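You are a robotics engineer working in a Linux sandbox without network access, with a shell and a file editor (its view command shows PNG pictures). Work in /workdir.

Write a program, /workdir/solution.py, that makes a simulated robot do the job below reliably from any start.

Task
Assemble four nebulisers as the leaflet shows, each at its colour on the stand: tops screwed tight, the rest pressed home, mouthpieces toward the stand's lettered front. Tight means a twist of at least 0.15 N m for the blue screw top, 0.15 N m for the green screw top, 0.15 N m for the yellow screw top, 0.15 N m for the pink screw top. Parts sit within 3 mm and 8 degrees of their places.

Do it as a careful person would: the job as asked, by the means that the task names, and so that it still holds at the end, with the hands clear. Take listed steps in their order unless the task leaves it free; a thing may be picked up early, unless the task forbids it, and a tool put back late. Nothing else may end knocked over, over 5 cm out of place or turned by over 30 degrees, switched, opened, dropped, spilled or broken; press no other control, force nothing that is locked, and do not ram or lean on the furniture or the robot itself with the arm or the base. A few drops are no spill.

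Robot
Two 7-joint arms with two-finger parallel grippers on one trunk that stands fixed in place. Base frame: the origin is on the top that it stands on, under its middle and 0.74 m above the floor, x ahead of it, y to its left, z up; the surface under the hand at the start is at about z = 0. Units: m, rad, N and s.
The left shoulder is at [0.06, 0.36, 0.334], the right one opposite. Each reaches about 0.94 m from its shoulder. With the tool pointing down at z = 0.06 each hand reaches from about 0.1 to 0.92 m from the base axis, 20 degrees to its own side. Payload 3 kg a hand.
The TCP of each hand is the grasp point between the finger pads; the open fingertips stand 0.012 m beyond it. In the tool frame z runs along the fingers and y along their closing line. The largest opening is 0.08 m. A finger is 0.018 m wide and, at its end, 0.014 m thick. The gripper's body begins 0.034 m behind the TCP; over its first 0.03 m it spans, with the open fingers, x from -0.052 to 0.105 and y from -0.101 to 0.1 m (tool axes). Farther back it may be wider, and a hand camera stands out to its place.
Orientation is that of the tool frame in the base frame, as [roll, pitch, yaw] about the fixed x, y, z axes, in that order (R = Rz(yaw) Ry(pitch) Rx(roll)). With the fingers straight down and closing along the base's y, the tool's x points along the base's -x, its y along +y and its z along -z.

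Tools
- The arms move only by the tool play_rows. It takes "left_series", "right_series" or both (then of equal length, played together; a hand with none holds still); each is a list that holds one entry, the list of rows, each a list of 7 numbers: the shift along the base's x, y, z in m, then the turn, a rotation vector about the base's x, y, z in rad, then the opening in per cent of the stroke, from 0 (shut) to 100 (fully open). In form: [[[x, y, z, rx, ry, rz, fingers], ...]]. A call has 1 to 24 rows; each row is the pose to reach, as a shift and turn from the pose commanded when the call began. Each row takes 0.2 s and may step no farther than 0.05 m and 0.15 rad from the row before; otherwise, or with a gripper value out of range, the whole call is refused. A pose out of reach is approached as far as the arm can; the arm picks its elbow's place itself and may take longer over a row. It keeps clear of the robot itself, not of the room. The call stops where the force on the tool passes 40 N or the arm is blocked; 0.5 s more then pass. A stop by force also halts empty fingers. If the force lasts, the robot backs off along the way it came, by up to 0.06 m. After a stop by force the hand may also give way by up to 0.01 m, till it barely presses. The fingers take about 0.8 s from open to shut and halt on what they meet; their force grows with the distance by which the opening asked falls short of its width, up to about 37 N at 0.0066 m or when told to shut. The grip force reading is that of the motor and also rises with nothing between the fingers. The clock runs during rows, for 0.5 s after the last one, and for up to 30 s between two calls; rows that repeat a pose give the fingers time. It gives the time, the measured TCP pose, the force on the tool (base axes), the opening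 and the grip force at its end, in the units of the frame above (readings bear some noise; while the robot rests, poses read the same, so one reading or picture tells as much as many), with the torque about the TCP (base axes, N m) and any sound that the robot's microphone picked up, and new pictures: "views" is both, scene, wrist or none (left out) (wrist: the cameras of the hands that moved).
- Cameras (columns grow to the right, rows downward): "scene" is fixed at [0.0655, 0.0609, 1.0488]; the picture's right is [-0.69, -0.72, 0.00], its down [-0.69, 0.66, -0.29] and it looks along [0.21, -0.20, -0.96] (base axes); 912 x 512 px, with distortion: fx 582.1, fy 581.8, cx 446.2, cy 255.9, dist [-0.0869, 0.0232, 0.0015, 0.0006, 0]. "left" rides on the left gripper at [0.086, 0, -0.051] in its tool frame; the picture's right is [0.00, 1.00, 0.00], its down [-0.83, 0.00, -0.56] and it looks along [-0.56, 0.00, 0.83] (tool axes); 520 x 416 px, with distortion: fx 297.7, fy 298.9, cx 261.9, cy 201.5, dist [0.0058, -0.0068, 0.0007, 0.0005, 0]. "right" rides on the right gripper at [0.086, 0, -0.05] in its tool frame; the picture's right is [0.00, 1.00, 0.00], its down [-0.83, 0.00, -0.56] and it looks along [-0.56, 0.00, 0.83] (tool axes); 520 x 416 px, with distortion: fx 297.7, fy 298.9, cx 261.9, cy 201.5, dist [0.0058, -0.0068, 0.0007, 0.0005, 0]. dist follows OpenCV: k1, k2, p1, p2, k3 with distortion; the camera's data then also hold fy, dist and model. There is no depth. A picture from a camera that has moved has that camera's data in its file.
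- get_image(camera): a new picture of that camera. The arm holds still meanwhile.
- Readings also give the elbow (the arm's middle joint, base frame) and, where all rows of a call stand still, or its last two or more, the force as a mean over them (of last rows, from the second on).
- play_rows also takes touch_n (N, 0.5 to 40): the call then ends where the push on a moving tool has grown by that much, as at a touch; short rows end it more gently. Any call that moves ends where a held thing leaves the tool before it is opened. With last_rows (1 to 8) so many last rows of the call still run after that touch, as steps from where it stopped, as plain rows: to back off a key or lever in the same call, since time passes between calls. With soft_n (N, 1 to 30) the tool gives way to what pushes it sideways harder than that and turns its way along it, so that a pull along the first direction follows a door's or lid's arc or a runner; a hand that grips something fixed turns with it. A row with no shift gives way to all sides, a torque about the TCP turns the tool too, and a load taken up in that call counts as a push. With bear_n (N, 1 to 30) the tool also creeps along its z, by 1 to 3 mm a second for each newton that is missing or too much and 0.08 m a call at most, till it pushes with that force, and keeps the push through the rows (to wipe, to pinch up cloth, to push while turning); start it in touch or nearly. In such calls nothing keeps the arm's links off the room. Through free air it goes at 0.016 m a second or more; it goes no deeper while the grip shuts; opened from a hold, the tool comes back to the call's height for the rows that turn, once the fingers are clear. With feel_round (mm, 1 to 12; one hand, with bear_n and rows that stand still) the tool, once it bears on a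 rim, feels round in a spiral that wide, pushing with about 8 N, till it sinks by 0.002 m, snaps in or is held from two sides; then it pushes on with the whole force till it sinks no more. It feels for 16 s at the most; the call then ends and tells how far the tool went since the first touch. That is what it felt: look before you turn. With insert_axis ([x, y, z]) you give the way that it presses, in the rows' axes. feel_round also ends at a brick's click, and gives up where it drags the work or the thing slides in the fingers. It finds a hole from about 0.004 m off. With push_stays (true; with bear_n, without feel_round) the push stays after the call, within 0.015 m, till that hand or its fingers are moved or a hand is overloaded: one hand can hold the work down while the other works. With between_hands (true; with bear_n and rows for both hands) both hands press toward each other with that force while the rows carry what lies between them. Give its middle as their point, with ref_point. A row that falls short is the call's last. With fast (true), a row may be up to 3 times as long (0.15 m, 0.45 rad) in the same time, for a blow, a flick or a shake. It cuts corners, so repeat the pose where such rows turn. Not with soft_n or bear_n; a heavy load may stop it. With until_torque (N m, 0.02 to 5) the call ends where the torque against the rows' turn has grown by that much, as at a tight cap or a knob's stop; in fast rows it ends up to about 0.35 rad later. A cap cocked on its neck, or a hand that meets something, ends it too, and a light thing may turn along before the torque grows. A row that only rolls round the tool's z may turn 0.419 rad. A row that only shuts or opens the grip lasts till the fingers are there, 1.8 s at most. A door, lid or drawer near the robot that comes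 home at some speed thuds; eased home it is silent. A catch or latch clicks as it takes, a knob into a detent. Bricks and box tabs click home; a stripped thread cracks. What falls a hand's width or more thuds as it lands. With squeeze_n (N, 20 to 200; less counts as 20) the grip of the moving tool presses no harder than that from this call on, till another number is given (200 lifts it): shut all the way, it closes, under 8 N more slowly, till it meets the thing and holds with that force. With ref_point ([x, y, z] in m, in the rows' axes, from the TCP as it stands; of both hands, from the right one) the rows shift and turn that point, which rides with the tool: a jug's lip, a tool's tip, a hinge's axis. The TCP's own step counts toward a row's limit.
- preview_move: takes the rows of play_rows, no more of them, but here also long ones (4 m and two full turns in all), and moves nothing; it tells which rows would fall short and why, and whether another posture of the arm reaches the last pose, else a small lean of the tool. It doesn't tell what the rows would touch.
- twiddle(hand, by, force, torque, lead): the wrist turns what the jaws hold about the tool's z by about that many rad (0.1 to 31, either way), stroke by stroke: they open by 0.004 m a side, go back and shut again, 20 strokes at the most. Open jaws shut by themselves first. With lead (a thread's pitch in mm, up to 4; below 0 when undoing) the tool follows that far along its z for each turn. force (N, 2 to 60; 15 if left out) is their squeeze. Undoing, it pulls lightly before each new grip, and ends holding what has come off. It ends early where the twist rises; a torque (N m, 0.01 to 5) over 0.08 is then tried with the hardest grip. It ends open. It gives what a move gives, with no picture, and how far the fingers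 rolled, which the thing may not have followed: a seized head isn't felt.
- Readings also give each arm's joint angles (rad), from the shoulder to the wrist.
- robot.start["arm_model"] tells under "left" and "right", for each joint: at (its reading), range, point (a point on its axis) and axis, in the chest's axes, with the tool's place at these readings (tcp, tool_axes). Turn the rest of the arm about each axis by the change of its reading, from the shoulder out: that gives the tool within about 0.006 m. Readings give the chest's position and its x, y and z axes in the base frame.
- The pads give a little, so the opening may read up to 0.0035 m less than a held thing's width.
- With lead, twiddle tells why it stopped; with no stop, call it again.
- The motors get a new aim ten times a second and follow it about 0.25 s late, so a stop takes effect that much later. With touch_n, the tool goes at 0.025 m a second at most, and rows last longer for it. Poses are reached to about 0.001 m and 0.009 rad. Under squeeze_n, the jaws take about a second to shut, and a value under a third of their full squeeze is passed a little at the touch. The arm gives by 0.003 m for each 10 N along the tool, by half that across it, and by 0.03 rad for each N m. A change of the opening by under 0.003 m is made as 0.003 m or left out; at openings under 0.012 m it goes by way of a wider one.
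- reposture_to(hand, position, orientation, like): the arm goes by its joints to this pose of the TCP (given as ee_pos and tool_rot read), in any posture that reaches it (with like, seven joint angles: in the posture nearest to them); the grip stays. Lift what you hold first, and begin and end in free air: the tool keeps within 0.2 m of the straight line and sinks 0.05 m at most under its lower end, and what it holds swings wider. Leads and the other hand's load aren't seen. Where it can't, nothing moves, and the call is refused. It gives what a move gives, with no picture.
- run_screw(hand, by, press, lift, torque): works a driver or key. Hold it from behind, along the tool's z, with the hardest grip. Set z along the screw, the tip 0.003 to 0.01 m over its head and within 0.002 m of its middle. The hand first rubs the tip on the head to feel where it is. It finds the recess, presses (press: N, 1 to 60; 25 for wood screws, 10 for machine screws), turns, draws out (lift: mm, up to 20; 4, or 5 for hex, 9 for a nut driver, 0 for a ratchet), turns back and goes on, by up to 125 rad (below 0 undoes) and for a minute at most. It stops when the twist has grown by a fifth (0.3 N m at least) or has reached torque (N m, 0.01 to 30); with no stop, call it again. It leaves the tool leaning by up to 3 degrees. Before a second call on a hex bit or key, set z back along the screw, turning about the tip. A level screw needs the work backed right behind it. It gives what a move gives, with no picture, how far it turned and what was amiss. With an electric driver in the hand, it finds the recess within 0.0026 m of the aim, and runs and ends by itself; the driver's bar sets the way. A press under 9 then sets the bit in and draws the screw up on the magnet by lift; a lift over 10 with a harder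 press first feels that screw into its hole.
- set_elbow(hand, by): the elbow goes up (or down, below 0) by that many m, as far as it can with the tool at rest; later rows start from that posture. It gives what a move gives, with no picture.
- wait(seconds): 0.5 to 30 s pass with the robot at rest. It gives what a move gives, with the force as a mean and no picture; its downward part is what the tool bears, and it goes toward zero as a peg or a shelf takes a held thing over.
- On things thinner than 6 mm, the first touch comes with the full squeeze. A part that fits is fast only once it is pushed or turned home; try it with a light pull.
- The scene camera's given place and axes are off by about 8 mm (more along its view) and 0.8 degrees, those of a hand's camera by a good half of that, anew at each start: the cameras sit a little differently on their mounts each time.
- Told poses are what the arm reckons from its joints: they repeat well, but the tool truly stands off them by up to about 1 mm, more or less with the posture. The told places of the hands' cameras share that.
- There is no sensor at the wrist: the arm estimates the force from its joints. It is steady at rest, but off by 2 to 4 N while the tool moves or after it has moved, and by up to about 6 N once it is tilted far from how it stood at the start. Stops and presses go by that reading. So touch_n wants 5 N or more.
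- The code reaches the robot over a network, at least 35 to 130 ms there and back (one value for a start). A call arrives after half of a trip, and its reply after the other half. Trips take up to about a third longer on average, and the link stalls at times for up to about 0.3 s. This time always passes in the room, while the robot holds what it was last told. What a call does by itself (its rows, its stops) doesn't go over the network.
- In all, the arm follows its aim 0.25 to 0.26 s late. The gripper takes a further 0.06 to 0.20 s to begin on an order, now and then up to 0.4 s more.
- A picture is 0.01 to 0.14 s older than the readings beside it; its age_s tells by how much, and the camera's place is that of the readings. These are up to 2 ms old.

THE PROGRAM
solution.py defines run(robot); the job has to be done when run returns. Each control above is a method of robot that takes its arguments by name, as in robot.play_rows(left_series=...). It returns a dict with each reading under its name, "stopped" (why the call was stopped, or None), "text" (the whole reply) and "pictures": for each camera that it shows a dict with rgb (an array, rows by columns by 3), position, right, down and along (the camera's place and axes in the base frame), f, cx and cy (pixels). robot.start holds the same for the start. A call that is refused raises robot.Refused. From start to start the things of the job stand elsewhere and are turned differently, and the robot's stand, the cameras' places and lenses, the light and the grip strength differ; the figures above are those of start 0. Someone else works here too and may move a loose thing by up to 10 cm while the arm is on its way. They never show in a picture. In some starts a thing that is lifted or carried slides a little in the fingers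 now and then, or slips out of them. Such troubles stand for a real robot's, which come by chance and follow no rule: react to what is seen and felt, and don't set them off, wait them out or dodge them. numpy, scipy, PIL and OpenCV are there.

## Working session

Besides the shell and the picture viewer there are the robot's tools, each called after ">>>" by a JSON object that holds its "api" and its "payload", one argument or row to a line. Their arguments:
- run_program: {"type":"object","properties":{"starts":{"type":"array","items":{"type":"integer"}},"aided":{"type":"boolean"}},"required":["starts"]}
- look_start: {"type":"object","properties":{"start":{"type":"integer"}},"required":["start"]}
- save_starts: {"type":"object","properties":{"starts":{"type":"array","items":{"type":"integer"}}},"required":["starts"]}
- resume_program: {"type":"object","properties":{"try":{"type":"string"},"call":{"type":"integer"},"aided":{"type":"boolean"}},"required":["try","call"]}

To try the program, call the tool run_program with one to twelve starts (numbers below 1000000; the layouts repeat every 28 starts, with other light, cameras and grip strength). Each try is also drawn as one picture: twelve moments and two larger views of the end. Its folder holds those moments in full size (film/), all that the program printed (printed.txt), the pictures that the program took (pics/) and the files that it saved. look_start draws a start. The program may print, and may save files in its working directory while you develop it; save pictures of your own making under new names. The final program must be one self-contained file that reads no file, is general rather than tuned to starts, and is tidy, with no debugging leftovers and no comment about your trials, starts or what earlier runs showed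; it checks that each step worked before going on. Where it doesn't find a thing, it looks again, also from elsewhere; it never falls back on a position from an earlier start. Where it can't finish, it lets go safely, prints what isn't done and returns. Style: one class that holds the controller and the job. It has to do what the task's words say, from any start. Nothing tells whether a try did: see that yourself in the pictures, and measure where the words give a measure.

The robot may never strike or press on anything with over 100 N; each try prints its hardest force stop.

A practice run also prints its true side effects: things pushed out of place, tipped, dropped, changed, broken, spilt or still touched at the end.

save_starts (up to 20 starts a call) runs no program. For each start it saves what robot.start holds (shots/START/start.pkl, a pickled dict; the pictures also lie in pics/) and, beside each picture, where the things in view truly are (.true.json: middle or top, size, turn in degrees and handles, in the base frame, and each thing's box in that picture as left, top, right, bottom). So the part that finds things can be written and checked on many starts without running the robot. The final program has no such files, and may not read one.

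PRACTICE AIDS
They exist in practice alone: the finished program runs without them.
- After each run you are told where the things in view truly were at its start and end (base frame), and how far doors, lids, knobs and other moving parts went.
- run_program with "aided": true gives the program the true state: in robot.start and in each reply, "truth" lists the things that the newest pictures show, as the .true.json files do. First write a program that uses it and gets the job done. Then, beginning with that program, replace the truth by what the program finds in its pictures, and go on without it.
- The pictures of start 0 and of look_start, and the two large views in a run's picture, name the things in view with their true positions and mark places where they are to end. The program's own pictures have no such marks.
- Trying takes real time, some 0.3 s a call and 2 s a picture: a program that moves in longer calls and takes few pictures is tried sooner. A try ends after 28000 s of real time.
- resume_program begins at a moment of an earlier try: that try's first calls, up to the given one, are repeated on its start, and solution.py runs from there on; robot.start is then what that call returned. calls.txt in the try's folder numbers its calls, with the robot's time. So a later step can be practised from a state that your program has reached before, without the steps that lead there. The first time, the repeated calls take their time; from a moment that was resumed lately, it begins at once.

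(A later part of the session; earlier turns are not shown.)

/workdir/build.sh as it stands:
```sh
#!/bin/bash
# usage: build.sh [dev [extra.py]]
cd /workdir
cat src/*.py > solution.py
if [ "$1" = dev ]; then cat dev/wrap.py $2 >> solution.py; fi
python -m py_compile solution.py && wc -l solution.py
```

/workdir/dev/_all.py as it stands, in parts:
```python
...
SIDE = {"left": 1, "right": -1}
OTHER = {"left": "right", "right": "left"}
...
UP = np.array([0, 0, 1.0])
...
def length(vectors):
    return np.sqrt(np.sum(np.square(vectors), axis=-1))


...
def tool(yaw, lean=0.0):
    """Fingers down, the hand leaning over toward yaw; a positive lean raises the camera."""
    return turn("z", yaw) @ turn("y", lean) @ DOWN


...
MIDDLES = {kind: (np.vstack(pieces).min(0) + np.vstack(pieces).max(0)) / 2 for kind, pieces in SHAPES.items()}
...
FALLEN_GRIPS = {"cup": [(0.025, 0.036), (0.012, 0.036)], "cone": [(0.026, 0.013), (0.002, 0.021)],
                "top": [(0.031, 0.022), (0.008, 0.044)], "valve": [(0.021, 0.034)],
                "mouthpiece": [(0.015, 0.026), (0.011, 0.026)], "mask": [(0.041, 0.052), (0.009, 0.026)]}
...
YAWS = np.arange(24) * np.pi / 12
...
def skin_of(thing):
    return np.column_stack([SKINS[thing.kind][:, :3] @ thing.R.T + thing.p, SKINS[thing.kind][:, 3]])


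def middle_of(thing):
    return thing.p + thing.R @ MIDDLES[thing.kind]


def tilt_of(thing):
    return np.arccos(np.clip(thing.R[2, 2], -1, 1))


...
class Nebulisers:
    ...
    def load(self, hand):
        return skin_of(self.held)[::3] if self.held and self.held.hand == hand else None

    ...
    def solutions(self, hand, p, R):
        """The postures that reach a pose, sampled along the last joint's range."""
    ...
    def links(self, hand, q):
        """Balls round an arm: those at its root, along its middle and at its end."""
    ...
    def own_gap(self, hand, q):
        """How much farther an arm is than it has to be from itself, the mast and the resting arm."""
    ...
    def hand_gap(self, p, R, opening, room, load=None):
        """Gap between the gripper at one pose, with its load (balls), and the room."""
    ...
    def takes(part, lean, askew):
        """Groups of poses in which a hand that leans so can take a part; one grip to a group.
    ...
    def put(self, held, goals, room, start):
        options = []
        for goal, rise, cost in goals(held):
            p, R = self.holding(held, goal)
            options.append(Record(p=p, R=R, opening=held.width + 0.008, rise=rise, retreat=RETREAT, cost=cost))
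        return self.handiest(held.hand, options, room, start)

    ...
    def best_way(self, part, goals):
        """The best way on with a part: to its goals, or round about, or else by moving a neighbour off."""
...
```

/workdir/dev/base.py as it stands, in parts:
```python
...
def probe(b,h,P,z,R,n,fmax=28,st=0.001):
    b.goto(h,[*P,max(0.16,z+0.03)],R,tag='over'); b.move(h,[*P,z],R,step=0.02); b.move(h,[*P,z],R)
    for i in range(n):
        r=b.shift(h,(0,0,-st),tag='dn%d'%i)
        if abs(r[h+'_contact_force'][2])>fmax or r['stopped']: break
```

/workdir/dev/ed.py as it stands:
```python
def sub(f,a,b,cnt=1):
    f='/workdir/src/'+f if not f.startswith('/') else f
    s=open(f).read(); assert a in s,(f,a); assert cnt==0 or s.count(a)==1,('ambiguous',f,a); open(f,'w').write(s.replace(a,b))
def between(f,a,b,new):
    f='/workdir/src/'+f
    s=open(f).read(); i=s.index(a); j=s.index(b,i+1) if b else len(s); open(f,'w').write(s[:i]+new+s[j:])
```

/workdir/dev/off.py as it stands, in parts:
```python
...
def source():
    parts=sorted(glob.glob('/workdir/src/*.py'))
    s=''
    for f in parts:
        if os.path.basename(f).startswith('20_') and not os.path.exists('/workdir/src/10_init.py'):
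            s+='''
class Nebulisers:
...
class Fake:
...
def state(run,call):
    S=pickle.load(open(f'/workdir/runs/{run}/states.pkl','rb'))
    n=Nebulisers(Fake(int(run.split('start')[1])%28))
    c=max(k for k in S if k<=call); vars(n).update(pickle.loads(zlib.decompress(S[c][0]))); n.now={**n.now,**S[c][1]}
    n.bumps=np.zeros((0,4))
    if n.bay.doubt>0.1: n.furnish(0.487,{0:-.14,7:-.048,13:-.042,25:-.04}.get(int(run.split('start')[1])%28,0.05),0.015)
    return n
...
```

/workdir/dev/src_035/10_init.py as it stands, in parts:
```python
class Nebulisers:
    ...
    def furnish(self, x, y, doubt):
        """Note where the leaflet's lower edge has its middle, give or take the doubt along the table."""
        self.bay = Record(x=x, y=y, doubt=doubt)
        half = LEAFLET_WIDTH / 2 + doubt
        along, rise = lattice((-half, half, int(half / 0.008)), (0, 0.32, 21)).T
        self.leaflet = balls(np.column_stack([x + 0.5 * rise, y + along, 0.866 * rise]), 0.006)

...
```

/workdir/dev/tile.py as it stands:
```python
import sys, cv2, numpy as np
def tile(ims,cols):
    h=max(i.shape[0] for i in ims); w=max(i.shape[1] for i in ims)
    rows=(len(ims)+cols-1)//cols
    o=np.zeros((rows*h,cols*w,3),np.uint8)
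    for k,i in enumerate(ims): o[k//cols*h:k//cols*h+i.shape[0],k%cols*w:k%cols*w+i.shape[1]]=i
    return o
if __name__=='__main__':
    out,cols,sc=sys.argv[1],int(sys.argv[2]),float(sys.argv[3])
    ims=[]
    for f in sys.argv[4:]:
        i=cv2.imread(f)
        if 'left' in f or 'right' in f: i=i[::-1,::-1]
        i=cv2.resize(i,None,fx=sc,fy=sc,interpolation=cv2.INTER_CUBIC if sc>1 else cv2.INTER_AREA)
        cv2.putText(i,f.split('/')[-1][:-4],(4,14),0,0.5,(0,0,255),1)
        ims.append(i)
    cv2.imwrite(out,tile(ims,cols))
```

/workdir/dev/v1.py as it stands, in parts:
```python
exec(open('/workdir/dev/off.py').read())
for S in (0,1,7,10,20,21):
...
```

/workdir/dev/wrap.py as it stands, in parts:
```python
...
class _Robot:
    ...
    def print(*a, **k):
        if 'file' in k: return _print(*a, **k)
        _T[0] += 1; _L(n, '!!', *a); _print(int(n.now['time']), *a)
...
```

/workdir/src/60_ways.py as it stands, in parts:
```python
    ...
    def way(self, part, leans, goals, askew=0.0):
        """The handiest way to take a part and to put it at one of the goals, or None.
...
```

>>> {"api": "run_program", "payload": {
  "starts": [28,29,30,31,32,33],
  "aided": true
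}}

```text
start 28: the program ran to its end; ended at 65 s after 277 calls; force stops 0; side effects: none; picture: runs/036_start28/film.png
truly, at the start (base frame, m): nebuliser stand middle [0.236, -0.189, 0.017], turned 159.0 degrees; jet cone middle [0.28, -0.495, 0.023], turned -90.0 degrees; jet cone middle [0.268, 0.23, 0.023], turned -93.0 degrees; jet cone middle [0.355, -0.555, 0.023], turned -90.0 degrees; jet cone middle [0.335, 0.106, 0.023], turned -93.0 degrees; blue nebuliser cup middle [0.339, 0.166, 0.025], turned -93.0 degrees; blue screw top middle [0.414, 0.161, 0.024], turned -93.0 degrees; blue valve chamber middle [0.43, -0.375, 0.024], turned -90.0 degrees; blue mouthpiece middle [0.253, 0.111, 0.03], turned -93.0 degrees; green nebuliser cup middle [0.355, -0.435, 0.025], turned -90.0 degrees; green screw top middle [0.43, -0.495, 0.024], turned -90.0 degrees; green valve chamber middle [0.332, 0.046, 0.024], turned -93.0 degrees; green mouthpiece middle [0.273, -0.375, 0.03], turned -90.0 degrees; yellow nebuliser cup middle [0.41, 0.101, 0.025], turned -93.0 degrees; yellow screw top middle [0.264, 0.17, 0.024], turned -93.0 degrees; yellow valve chamber middle [0.355, -0.375, 0.024], turned -90.0 degrees
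truly, at the end (base frame, m): nebuliser stand middle [0.236, -0.189, 0.017], turned 159.0 degrees; jet cone middle [0.28, -0.495, 0.023], turned -90.0 degrees; jet cone middle [0.268, 0.23, 0.023], turned -93.0 degrees; jet cone middle [0.355, -0.555, 0.023], turned -90.0 degrees; jet cone middle [0.335, 0.106, 0.023], turned -93.0 degrees; blue nebuliser cup middle [0.339, 0.166, 0.025], turned -93.0 degrees; blue screw top middle [0.414, 0.161, 0.024], turned -93.0 degrees; blue valve chamber middle [0.43, -0.375, 0.024], turned -90.0 degrees; blue mouthpiece middle [0.253, 0.111, 0.03], turned -93.0 degrees; green nebuliser cup middle [0.355, -0.435, 0.025], turned -90.0 degrees; green screw top middle [0.43, -0.495, 0.024], turned -90.0 degrees; green valve chamber middle [0.332, 0.046, 0.024], turned -93.0 degrees; green mouthpiece middle [0.273, -0.375, 0.03], turned -90.0 degrees; yellow nebuliser cup middle [0.41, 0.101, 0.025], turned -93.0 degrees; yellow screw top middle [0.264, 0.17, 0.024], turned -93.0 degrees; yellow valve chamber middle [0.355, -0.375, 0.024], turned -90.0 degrees

start 29: the program ran to its end; ended at 45 s after 277 calls; force stops 0; side effects: none; picture: runs/036_start29/film.png
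truly, at the start (base frame, m): nebuliser stand middle [0.277, 0.06, 0.017], turned -88.0 degrees; jet cone middle [0.28, 0.455, 0.023], turned -90.0 degrees; jet cone middle [0.355, -0.355, 0.023], turned -90.0 degrees; jet cone middle [0.355, 0.335, 0.023], turned -90.0 degrees; blue nebuliser cup middle [0.355, 0.395, 0.025], turned -90.0 degrees; blue screw top middle [0.43, 0.395, 0.024], turned -90.0 degrees; blue valve chamber middle [0.43, -0.175, 0.024], turned -90.0 degrees; blue mouthpiece middle [0.273, 0.335, 0.03], turned -90.0 degrees; green nebuliser cup middle [0.355, -0.235, 0.025], turned -90.0 degrees; green screw top middle [0.43, -0.295, 0.024], turned -90.0 degrees; green valve chamber middle [0.355, 0.275, 0.024], turned -90.0 degrees; green mouthpiece middle [0.268, -0.174, 0.017], turned 43.0 degrees; yellow nebuliser cup middle [0.43, 0.335, 0.025], turned -90.0 degrees; yellow screw top middle [0.28, 0.395, 0.024], turned -90.0 degrees; yellow valve chamber middle [0.355, -0.175, 0.024], turned -90.0 degrees; yellow infant mask middle [0.43, -0.355, 0.027], turned -90.0 degrees
truly, at the end (base frame, m): nebuliser stand middle [0.277, 0.06, 0.017], turned -88.0 degrees; jet cone middle [0.28, 0.455, 0.023], turned -90.0 degrees; jet cone middle [0.355, -0.355, 0.023], turned -90.0 degrees; jet cone middle [0.355, 0.335, 0.023], turned -90.0 degrees; blue nebuliser cup middle [0.355, 0.395, 0.025], turned -90.0 degrees; blue screw top middle [0.43, 0.395, 0.024], turned -90.0 degrees; blue valve chamber middle [0.43, -0.175, 0.024], turned -90.0 degrees; blue mouthpiece middle [0.273, 0.335, 0.03], turned -90.0 degrees; green nebuliser cup middle [0.355, -0.235, 0.025], turned -90.0 degrees; green screw top middle [0.43, -0.295, 0.024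], turned -90.0 degrees; green valve chamber middle [0.355, 0.275, 0.024], turned -90.0 degrees; yellow nebuliser cup middle [0.43, 0.335, 0.025], turned -90.0 degrees; yellow screw top middle [0.28, 0.395, 0.024], turned -90.0 degrees; yellow valve chamber middle [0.355, -0.175, 0.024], turned -90.0 degrees; yellow infant mask middle [0.43, -0.355, 0.027], turned -90.0 degrees; pink nebuliser cup middle [0.26, -0.3, 0.025], turned 168.0 degrees

start 30: the program ran to its end; ended at 50 s after 278 calls; force stops 0; side effects: none; picture: runs/036_start30/film.png
truly, at the start (base frame, m): nebuliser stand middle [0.227, 0.099, 0.017], turned 7.0 degrees; jet cone middle [0.28, -0.295, 0.023], turned -90.0 degrees; jet cone middle [0.274, 0.421, 0.023], turned -98.0 degrees; jet cone middle [0.355, -0.355, 0.023], turned -90.0 degrees; jet cone middle [0.332, 0.292, 0.023], turned -98.0 degrees; blue nebuliser cup middle [0.34, 0.351, 0.025], turned -98.0 degrees; blue screw top middle [0.414, 0.341, 0.024], turned -98.0 degrees; blue valve chamber middle [0.43, -0.175, 0.024], turned -90.0 degrees; blue mouthpiece middle [0.25, 0.303, 0.03], turned -98.0 degrees; green nebuliser cup middle [0.355, -0.235, 0.025], turned -90.0 degrees; green screw top middle [0.43, -0.295, 0.024], turned -90.0 degrees; green valve chamber middle [0.324, 0.233, 0.024], turned -98.0 degrees; green mouthpiece middle [0.273, -0.175, 0.03], turned -90.0 degrees; yellow nebuliser cup middle [0.406, 0.282, 0.025], turned -98.0 degrees; yellow screw top middle [0.266, 0.362, 0.024], turned -98.0 degrees; yellow valve chamber middle [0.355, -0.175, 0.024], turned -90.0 degrees
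truly, at the end (base frame, m): nebuliser stand middle [0.227, 0.099, 0.017], turned 7.0 degrees; jet cone middle [0.28, -0.295, 0.023], turned -90.0 degrees; jet cone middle [0.274, 0.421, 0.023], turned -98.0 degrees; jet cone middle [0.355, -0.355, 0.023], turned -90.0 degrees; jet cone middle [0.332, 0.292, 0.023], turned -98.0 degrees; blue nebuliser cup middle [0.34, 0.351, 0.025], turned -98.0 degrees; blue screw top middle [0.414, 0.341, 0.024], turned -98.0 degrees; blue valve chamber middle [0.43, -0.175, 0.024], turned -90.0 degrees; blue mouthpiece middle [0.25, 0.303, 0.03], turned -98.0 degrees; green nebuliser cup middle [0.355, -0.235, 0.025], turned -90.0 degrees; green screw top middle [0.43, -0.295, 0.024], turned -90.0 degrees; green valve chamber middle [0.324, 0.233, 0.024], turned -98.0 degrees; green mouthpiece middle [0.273, -0.175, 0.03], turned -90.0 degrees; yellow nebuliser cup middle [0.406, 0.282, 0.025], turned -98.0 degrees; yellow screw top middle [0.266, 0.362, 0.024], turned -98.0 degrees; yellow valve chamber middle [0.355, -0.175, 0.024], turned -90.0 degrees

start 31: the program ran to its end; ended at 46 s after 277 calls; force stops 0; side effects: none; picture: runs/036_start31/film.png
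truly, at the start (base frame, m): nebuliser stand middle [0.283, -0.102, 0.017], turned 3.0 degrees; jet cone middle [0.26, 0.334, 0.023], turned -88.0 degrees; jet cone middle [0.355, -0.455, 0.023], turned -90.0 degrees; jet cone middle [0.338, 0.216, 0.023], turned -88.0 degrees; blue nebuliser cup middle [0.337, 0.276, 0.025], turned -88.0 degrees; blue screw top middle [0.412, 0.278, 0.024], turned -88.0 degrees; blue valve chamber middle [0.43, -0.275, 0.024], turned -90.0 degrees; blue mouthpiece middle [0.256, 0.214, 0.03], turned -88.0 degrees; green nebuliser cup middle [0.355, -0.335, 0.025], turned -90.0 degrees; green screw top middle [0.43, -0.395, 0.024], turned -90.0 degrees; green valve chamber middle [0.34, 0.156, 0.024], turned -88.0 degrees; green mouthpiece middle [0.273, -0.275, 0.03], turned -90.0 degrees; yellow nebuliser cup middle [0.413, 0.218, 0.025], turned -88.0 degrees; yellow screw top middle [0.262, 0.274, 0.024], turned -88.0 degrees; yellow valve chamber middle [0.355, -0.275, 0.024], turned -90.0 degrees; yellow infant mask middle [0.43, -0.455, 0.027], turned -90.0 degrees
truly, at the end (base frame, m): nebuliser stand middle [0.283, -0.102, 0.017], turned 3.0 degrees; jet cone middle [0.26, 0.334, 0.023], turned -88.0 degrees; jet cone middle [0.355, -0.455, 0.023], turned -90.0 degrees; jet cone middle [0.338, 0.216, 0.023], turned -88.0 degrees; blue nebuliser cup middle [0.337, 0.276, 0.025], turned -88.0 degrees; blue screw top middle [0.412, 0.278, 0.024], turned -88.0 degrees; blue valve chamber middle [0.43, -0.275, 0.024], turned -90.0 degrees; blue mouthpiece middle [0.256, 0.214, 0.03], turned -88.0 degrees; green nebuliser cup middle [0.355, -0.335, 0.025], turned -90.0 degrees; green screw top middle [0.43, -0.395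, 0.024], turned -90.0 degrees; green valve chamber middle [0.34, 0.156, 0.024], turned -88.0 degrees; green mouthpiece middle [0.273, -0.275, 0.03], turned -90.0 degrees; yellow nebuliser cup middle [0.413, 0.218, 0.025], turned -88.0 degrees; yellow screw top middle [0.262, 0.274, 0.024], turned -88.0 degrees; yellow valve chamber middle [0.355, -0.275, 0.024], turned -90.0 degrees; yellow infant mask middle [0.43, -0.455, 0.027], turned -90.0 degrees

start 32: the program ran to its end; ended at 63 s after 277 calls; force stops 0; side effects: none; picture: runs/036_start32/film.png
truly, at the start (base frame, m): nebuliser stand middle [0.264, 0.05, 0.017], turned 28.0 degrees; jet cone middle [0.252, 0.421, 0.023], turned -90.0 degrees; jet cone middle [0.355, -0.355, 0.023], turned -90.0 degrees; jet cone middle [0.328, 0.301, 0.023], turned -90.0 degrees; blue nebuliser cup middle [0.327, 0.361, 0.025], turned -90.0 degrees; blue screw top middle [0.402, 0.361, 0.024], turned -90.0 degrees; blue valve chamber middle [0.43, -0.175, 0.024], turned -90.0 degrees; blue mouthpiece middle [0.245, 0.301, 0.03], turned -90.0 degrees; green nebuliser cup middle [0.355, -0.235, 0.025], turned -90.0 degrees; green screw top middle [0.43, -0.295, 0.024], turned -90.0 degrees; green valve chamber middle [0.328, 0.241, 0.024], turned -90.0 degrees; green mouthpiece middle [0.273, -0.175, 0.03], turned -90.0 degrees; yellow nebuliser cup middle [0.403, 0.301, 0.025], turned -90.0 degrees; yellow screw top middle [0.252, 0.361, 0.024], turned -90.0 degrees; yellow valve chamber middle [0.355, -0.175, 0.024], turned -90.0 degrees; yellow infant mask middle [0.43, -0.355, 0.027], turned -90.0 degrees
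truly, at the end (base frame, m): nebuliser stand middle [0.264, 0.05, 0.017], turned 28.0 degrees; jet cone middle [0.287, -0.319, 0.023], turned -102.0 degrees; jet cone middle [0.252, 0.421, 0.023], turned -90.0 degrees; jet cone middle [0.355, -0.355, 0.023], turned -90.0 degrees; jet cone middle [0.328, 0.301, 0.023], turned -90.0 degrees; blue nebuliser cup middle [0.327, 0.361, 0.025], turned -90.0 degrees; blue screw top middle [0.402, 0.361, 0.024], turned -90.0 degrees; blue valve chamber middle [0.43, -0.175, 0.024], turned -90.0 degrees; blue mouthpiece middle [0.245, 0.301, 0.03], turned -90.0 degrees; green nebuliser cup middle [0.355, -0.235, 0.025], turned -90.0 degrees; green screw top middle [0.43, -0.295, 0.024], turned -90.0 degrees; green valve chamber middle [0.328, 0.241, 0.024], turned -90.0 degrees; green mouthpiece middle [0.273, -0.175, 0.03], turned -90.0 degrees; yellow nebuliser cup middle [0.403, 0.301, 0.025], turned -90.0 degrees; yellow screw top middle [0.252, 0.361, 0.024], turned -90.0 degrees; yellow valve chamber middle [0.355, -0.175, 0.024], turned -90.0 degrees

start 33: the program ran to its end; ended at 42 s after 278 calls; force stops 0; side effects: none; picture: runs/036_start33/film.png
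truly, at the start (base frame, m): nebuliser stand middle [0.275, -0.047, 0.017], turned -96.0 degrees; jet cone middle [0.224, -0.49, 0.019], turned -21.0 degrees; jet cone middle [0.26, 0.36, 0.023], turned -87.0 degrees; jet cone middle [0.355, -0.455, 0.023], turned -90.0 degrees; jet cone middle [0.341, 0.244, 0.023], turned -87.0 degrees; blue nebuliser cup middle [0.338, 0.303, 0.025], turned -87.0 degrees; blue screw top middle [0.413, 0.307, 0.024], turned -87.0 degrees; blue valve chamber middle [0.43, -0.275, 0.024], turned -90.0 degrees; blue mouthpiece middle [0.259, 0.239, 0.03], turned -87.0 degrees; green nebuliser cup middle [0.355, -0.335, 0.025], turned -90.0 degrees; green screw top middle [0.43, -0.395, 0.024], turned -90.0 degrees; green valve chamber middle [0.344, 0.184, 0.024], turned -87.0 degrees; green mouthpiece middle [0.273, -0.275, 0.03], turned -90.0 degrees; yellow nebuliser cup middle [0.416, 0.247, 0.025], turned -87.0 degrees; yellow screw top middle [0.263, 0.3, 0.024], turned -87.0 degrees; yellow valve chamber middle [0.355, -0.275, 0.024], turned -90.0 degrees
truly, at the end (base frame, m): nebuliser stand middle [0.275, -0.047, 0.017], turned -96.0 degrees; jet cone middle [0.224, -0.49, 0.019], turned -21.0 degrees; jet cone middle [0.26, 0.36, 0.023], turned -87.0 degrees; jet cone middle [0.355, -0.455, 0.023], turned -90.0 degrees; jet cone middle [0.341, 0.244, 0.023], turned -87.0 degrees; blue nebuliser cup middle [0.338, 0.303, 0.025], turned -87.0 degrees; blue screw top middle [0.413, 0.307, 0.024], turned -87.0 degrees; blue valve chamber middle [0.43, -0.275, 0.024], turned -90.0 degrees; blue mouthpiece middle [0.259, 0.239, 0.03], turned -87.0 degrees; green nebuliser cup middle [0.355, -0.335, 0.025], turned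 -90.0 degrees; green screw top middle [0.43, -0.395, 0.024], turned -90.0 degrees; green valve chamber middle [0.344, 0.184, 0.024], turned -87.0 degrees; green mouthpiece middle [0.273, -0.275, 0.03], turned -90.0 degrees; yellow nebuliser cup middle [0.416, 0.247, 0.025], turned -87.0 degrees; yellow screw top middle [0.263, 0.3, 0.024], turned -87.0 degrees; yellow valve chamber middle [0.355, -0.275, 0.024], turned -90.0 degrees
```

```bash
cd /workdir && cat > /tmp/a.py <<'E'
import pickle,glob,re,collections
A=[x for f in sorted(glob.glob('/workdir/runs/036_start*/probe.pkl')) for x in pickle.load(open(f,'rb'))]
print(len(A))
C=collections.Counter(re.sub(r'-?\d+\.?\d*','#',a[4])[:330] for a in A)
for k,v in C.most_common(8): print(v,k)
print(A[0][4])
E
python /tmp/a.py
```

```text
1560
256 every row is in reach
156 right hand would fall short: row # (row #: the arm would meet the robot's body; short by # m and # rad; no clear posture reaches the last pose from here; it does with the tool turned by [#, #, #] rad about the base axes)
138 left hand would fall short: row # (row #: the arm would meet the robot's body; short by # m and # rad; no clear posture reaches the last pose from here; it does with the tool turned by [#, #, #] rad about the base axes)
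114 left hand would fall short: row # (row #: the arm would meet the robot's body; short by # m and # rad; another posture of the arm reaches the last pose)
96 right hand would fall short: row # (row #: joint #, # at its end (# is at the shoulder); short by # m and # rad; no clear posture reaches the last pose from here; it does with the tool turned by [#, #, #] rad about the base axes)
95 left hand would fall short: row # (row #: joint #, # at its end (# is at the shoulder); short by # m and # rad; no clear posture reaches the last pose from here; it does with the tool turned by [#, #, #] rad about the base axes)
84 right hand would fall short: row # (row #: the arm would meet the robot's body; short by # m and # rad; another posture of the arm reaches the last pose)
84 right hand would fall short: row # (row #: joint # at its end (# is at the shoulder); short by # m and # rad; another posture of the arm reaches the last pose)
left hand would fall short: row 1 (row 1: joint 2, 4 at its end (1 is at the shoulder); short by 0.049 m and 0.698 rad; no clear posture reaches the last pose from here; it does with the tool turned by [-0.175, 0.192, 0.0] rad about the base axes)
```

```bash
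cd /workdir && cat > /tmp/a.py <<'E'
exec(open('/workdir/dev/off.py').read())
import re,collections
A=[x for f in sorted(glob.glob('/workdir/runs/036_start*/probe.pkl')) for x in pickle.load(open(f,'rb'))]
n=Nebulisers(Fake(1))
ok=np.array([('every row' in a[4]) or ('another posture' in a[4]) for a in A])
print(ok.mean(), collections.Counter(re.sub(r'-?\d+\.?\d*','#',a[4].split(';')[-1]) for a in A))
own=np.array([a[3] for a in A]); cross=np.array([a[1][1]*SIDE[a[0]]<0 for a in A])
for name,m in (('own side',~cross),('cross',cross)):
    print(name)
    for lo in np.arange(-0.025,0.02,0.005):
        s=m&(own>=lo)&(own<lo+.005); print('  %3.0f %d %.2f'%(lo*1000,s.sum(),ok[s].mean()))
# which pair limits
rows=[]
for a,o,cr in zip(A,ok,cross):
    h,p,R=a[:3]; q=n.solutions(h,p,R); g=n.own_gap(h,q); q=q[g.argmax()]
    root,middle,end,gr=n.links(h,q); far=np.concatenate([end,gr])
    apart=length(far[:,None,:3]-root[None,:,:3])-far[:,3:]-root[None,:,3]-0.033
    mv=np.concatenate([middle,far]); oth=np.vstack(n.links(OTHER[h],n.rest[OTHER[h]]))
    ap2=length(mv[:,None,:3]-oth[None,:,:3])-mv[:,3:]-oth[None,:,3]-0.035
    if apart.min()<=g.max()+1e-6: k=('self',)+tuple(int(x) for x in np.unravel_index(apart.argmin(),apart.shape))[:1]
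    elif ap2.min()<=g.max()+1e-6: i,j=np.unravel_index(ap2.argmin(),ap2.shape); k=('other',int(i)-4,'base' if j<5 else 'arm')
    else: k=('mast',)
    rows.append((k,g.max()*1000,o))
for k in sorted({r[0] for r in rows}):
    y=sorted(r[1] for r in rows if r[0]==k and r[2]); no=sorted(r[1] for r in rows if r[0]==k and not r[2])
    print(k,'ok',len(y),np.round(np.percentile(y,[0,5,20]) if y else []),'not',len(no),np.round(np.percentile(no,[80,95,100]) if no else []))
E
python /tmp/a.py
```

```text
0.5006410256410256 Counter({' it does with the tool turned by [#, #, #] rad about the base axes)': 674, ' another posture of the arm reaches the last pose)': 525, 'every row is in reach': 256, ' no clear posture reaches the last pose from here)': 105})
own side
  -25 120 0.11
  -20 128 0.09
  -15 143 0.20
  -10 124 0.35
   -5 143 0.44
    0 148 0.64
    5 143 0.87
   10 132 0.93
   15 123 0.98
cross
  -25 27 0.15
  -20 49 0.12
  -15 57 0.04
  -10 37 0.24
   -5 40 0.47
    0 40 0.55
    5 34 0.88
   10 34 0.88
   15 38 1.00
('mast',) ok 122 [-22. -17.  -7.] not 28 [-8.  1.  4.]
('other', 1, 'arm') ok 0 [] not 1 [-14. -14. -14.]
('other', 3, 'arm') ok 15 [-21. -19.  -3.] not 19 [-4.  4. 12.]
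('other', 3, 'base') ok 2 [-4. -4. -4.] not 0 []
('other', 4, 'arm') ok 27 [-20. -18.  -8.] not 24 [-10.  -2.  11.]
('other', 4, 'base') ok 3 [-25. -24. -21.] not 3 [5. 6. 6.]
('other', 5, 'arm') ok 1 [-3. -3. -3.] not 0 []
('other', 5, 'base') ok 0 [] not 2 [-9. -8. -8.]
('other', 7, 'base') ok 27 [-4. -3.  1.] not 56 [-1.  6. 12.]
('other', 10, 'base') ok 28 [-4.  2.  7.] not 42 [-5.  3. 10.]
('other', 11, 'base') ok 18 [-14.  -7.  -1.] not 17 [-5. -2. -2.]
('other', 12, 'base') ok 5 [13. 14. 16.] not 8 [-2.  0.  2.]
('other', 13, 'base') ok 5 [3. 3. 3.] not 10 [-1.  4.  4.]
('self', 1) ok 9 [-24. -24. -22.] not 2 [-0. -0.  0.]
('self', 4) ok 97 [-25. -21. -12.] not 64 [-4. 10. 14.]
('self', 5) ok 1 [3. 3. 3.] not 8 [-0.  5.  7.]
('self', 7) ok 129 [-10.  -6.   1.] not 175 [-4.  3. 14.]
('self', 10) ok 147 [-17.  -5.   1.] not 182 [-3.  5. 17.]
('self', 11) ok 95 [-24. -12.  -3.] not 98 [-3.  3. 10.]
('self', 12) ok 22 [-1.  1.  8.] not 19 [1. 4. 7.]
('self', 13) ok 28 [-4.  0.  7.] not 21 [ 3. 12. 13.]
```

```bash
cd /workdir && cat > /tmp/ed1.py <<'E'
exec(open('/workdir/dev/ed.py').read())
sub('10_init.py','[x + 0.5 * rise, y + along, 0.866 * rise]','[x + 0.004 + 0.5 * rise, y + along, 0.866 * rise]')
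E
python /tmp/ed1.py; cat > /tmp/a.py <<'E'
exec(open('/workdir/dev/off.py').read())
np.set_printoptions(precision=1)
def W(x): return 'None' if not x else 'way %s %s(%d) %s lean %.2f cost %.1f+%.1f w %.0f take %s put %s tilt %.0f %s' % (x.part.colour, x.part.kind, np.degrees(tilt_of(x.part)), x.held.hand, x.held.lean, x.take.cost, x.put.cost, x.held.width*1000, x.take.p * 1000, x.put.p * 1000, np.degrees(np.arccos(np.clip((x.put.R @ x.held.R)[2, 2], -1, 1))), x.goals.func.__name__[:4])
n=state('035_start35',1482); n.shunned=[]; print(n.bay); n.furnish(n.bay.x,n.bay.y,n.bay.doubt)
for part in n.parts:
    if tilt_of(part)>0.3:
        room=n.room()
        for lean in (0,0.45,-0.45,0.75):
            print('  lean',lean,[float(round(1000*n.hand_gap(t.p,t.R,t.width+0.012,room),1)) for g in n.takes(part,lean,np.pi/2) for t in g])
        t=n.takes(part,0.45,np.pi/2)[0][0]
        for nm,r in (('leaflet',n.leaflet),('clutter',n.clutter),('self',skin_of(part))): print(nm,[float(round(1000*n.hand_gap(t.p,t.R,t.width+0.012,r),1)) for g in n.takes(part,.45,np.pi/2) for t in g])
        print(W(n.best_way(part,partial(n.seat_goals,'cone','pink'))))
E
python /tmp/a.py
```

```text
namespace(x=np.float64(0.4829999999999999), y=np.float64(-0.05099999999999938), doubt=0.015)
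  lean 0 [-4.6, -3.4, -7.7, -10.4]
  lean 0.45 [-20.9, -23.6, -2.5, -1.3]
  lean -0.45 [-2.5, -0.4, -20.9, -23.6]
  lean 0.75 [-24.8, -25.0, -3.2, -1.1]
leaflet [-20.9, -23.6, -2.3, -1.3]
clutter [-3.2, -1.4, -2.5, 0.2]
self [5.1, 5.1, 5.1, 5.1]
None
```

```bash
cd /workdir && cat > /tmp/ed1.py <<'E'
exec(open('/workdir/dev/ed.py').read())
between('60_ways.py','        grips = [(height, width, heading)','    def way(self','''        grips = [(part.p + height * axis, width, heading) for height, width in FALLEN_GRIPS[part.kind]]
        if askew:
            grips = [(middle_of(part) + aside * np.cross(axis, UP), 2 * MIDDLES[part.kind][2], heading + askew)
                     for aside in (0, 0.005, -0.005)]
        for (point, width, yaw), depth in product(grips, (0.009, 0.005, 0.002)):
            if point[2] - depth > skin_of(part)[:, 2].min() + 0.0015:
                groups += [[Record(p=point + (fingertip - depth) * UP, R=tool(yaw, lean), width=width) for yaw in yaws]
                           for yaws in ([[yaw], [yaw + np.pi]] if axis[2] > -0.95 else [YAWS])]
        return groups

''')
E
python /tmp/ed1.py; python /tmp/a.py | tail -1; sed -n '/def takes/,/def way(/p' src/60_ways.py
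```

```text
way white cone(94) right lean -0.25 cost 5.1+0.8 w 38 take [465.3   9.6  24.3] put [ 375.9 -540.5   22.2] tilt 94 tabl
    def takes(part, lean, askew):
        """Groups of poses in which a hand that leans so can take a part; one grip to a group.

        askew turns the grip on a standing mouthpiece; a lying part is then taken by its ends.
        """
        axis = part.R[:, 2]
        if tilt_of(part) < 0.3:
            height, width = GRIPS[part.kind]
            if part.kind != "mouthpiece":
                # A hand that leans far may also take it with the fingertips alone.
                return [[Record(p=part.p + (height - back) * axis - back * R[:, 2], R=R, width=width)
                         for R in part.R @ tool(YAWS, lean)] for back in {0, 0.005 * (lean > 0.7)}]
            # Askew, the pads keep behind the spout so that they meet the round base.
            return [[Record(p=part.p + part.R @ [0, 0.012 * abs(by), height - 0.009 * abs(by)], width=width,
                            R=part.R @ tool(yaw + by, lean))] for yaw in YAWS[6::12] for by in {askew, -askew}]
        groups = []
        heading = np.arctan2(axis[1], axis[0])
        fingertip = 0.012 * np.cos(lean) + 0.009 * abs(np.sin(lean))
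        grips = [(part.p + height * axis, width, heading) for height, width in FALLEN_GRIPS[part.kind]]
        if askew:
            grips = [(middle_of(part) + aside * np.cross(axis, UP), 2 * MIDDLES[part.kind][2], heading + askew)
                     for aside in (0, 0.005, -0.005)]
        for (point, width, yaw), depth in product(grips, (0.009, 0.005, 0.002)):
            if point[2] - depth > skin_of(part)[:, 2].min() + 0.0015:
                groups += [[Record(p=point + (fingertip - depth) * UP, R=tool(yaw, lean), width=width) for yaw in yaws]
                           for yaws in ([[yaw], [yaw + np.pi]] if axis[2] > -0.95 else [YAWS])]
        return groups

    def way(self, part, leans, goals, askew=0.0):
```

```bash
cd /workdir && echo "_MAXT = 8" > /tmp/e.py && ./build.sh dev /tmp/e.py
```

```text
1795 solution.py
```

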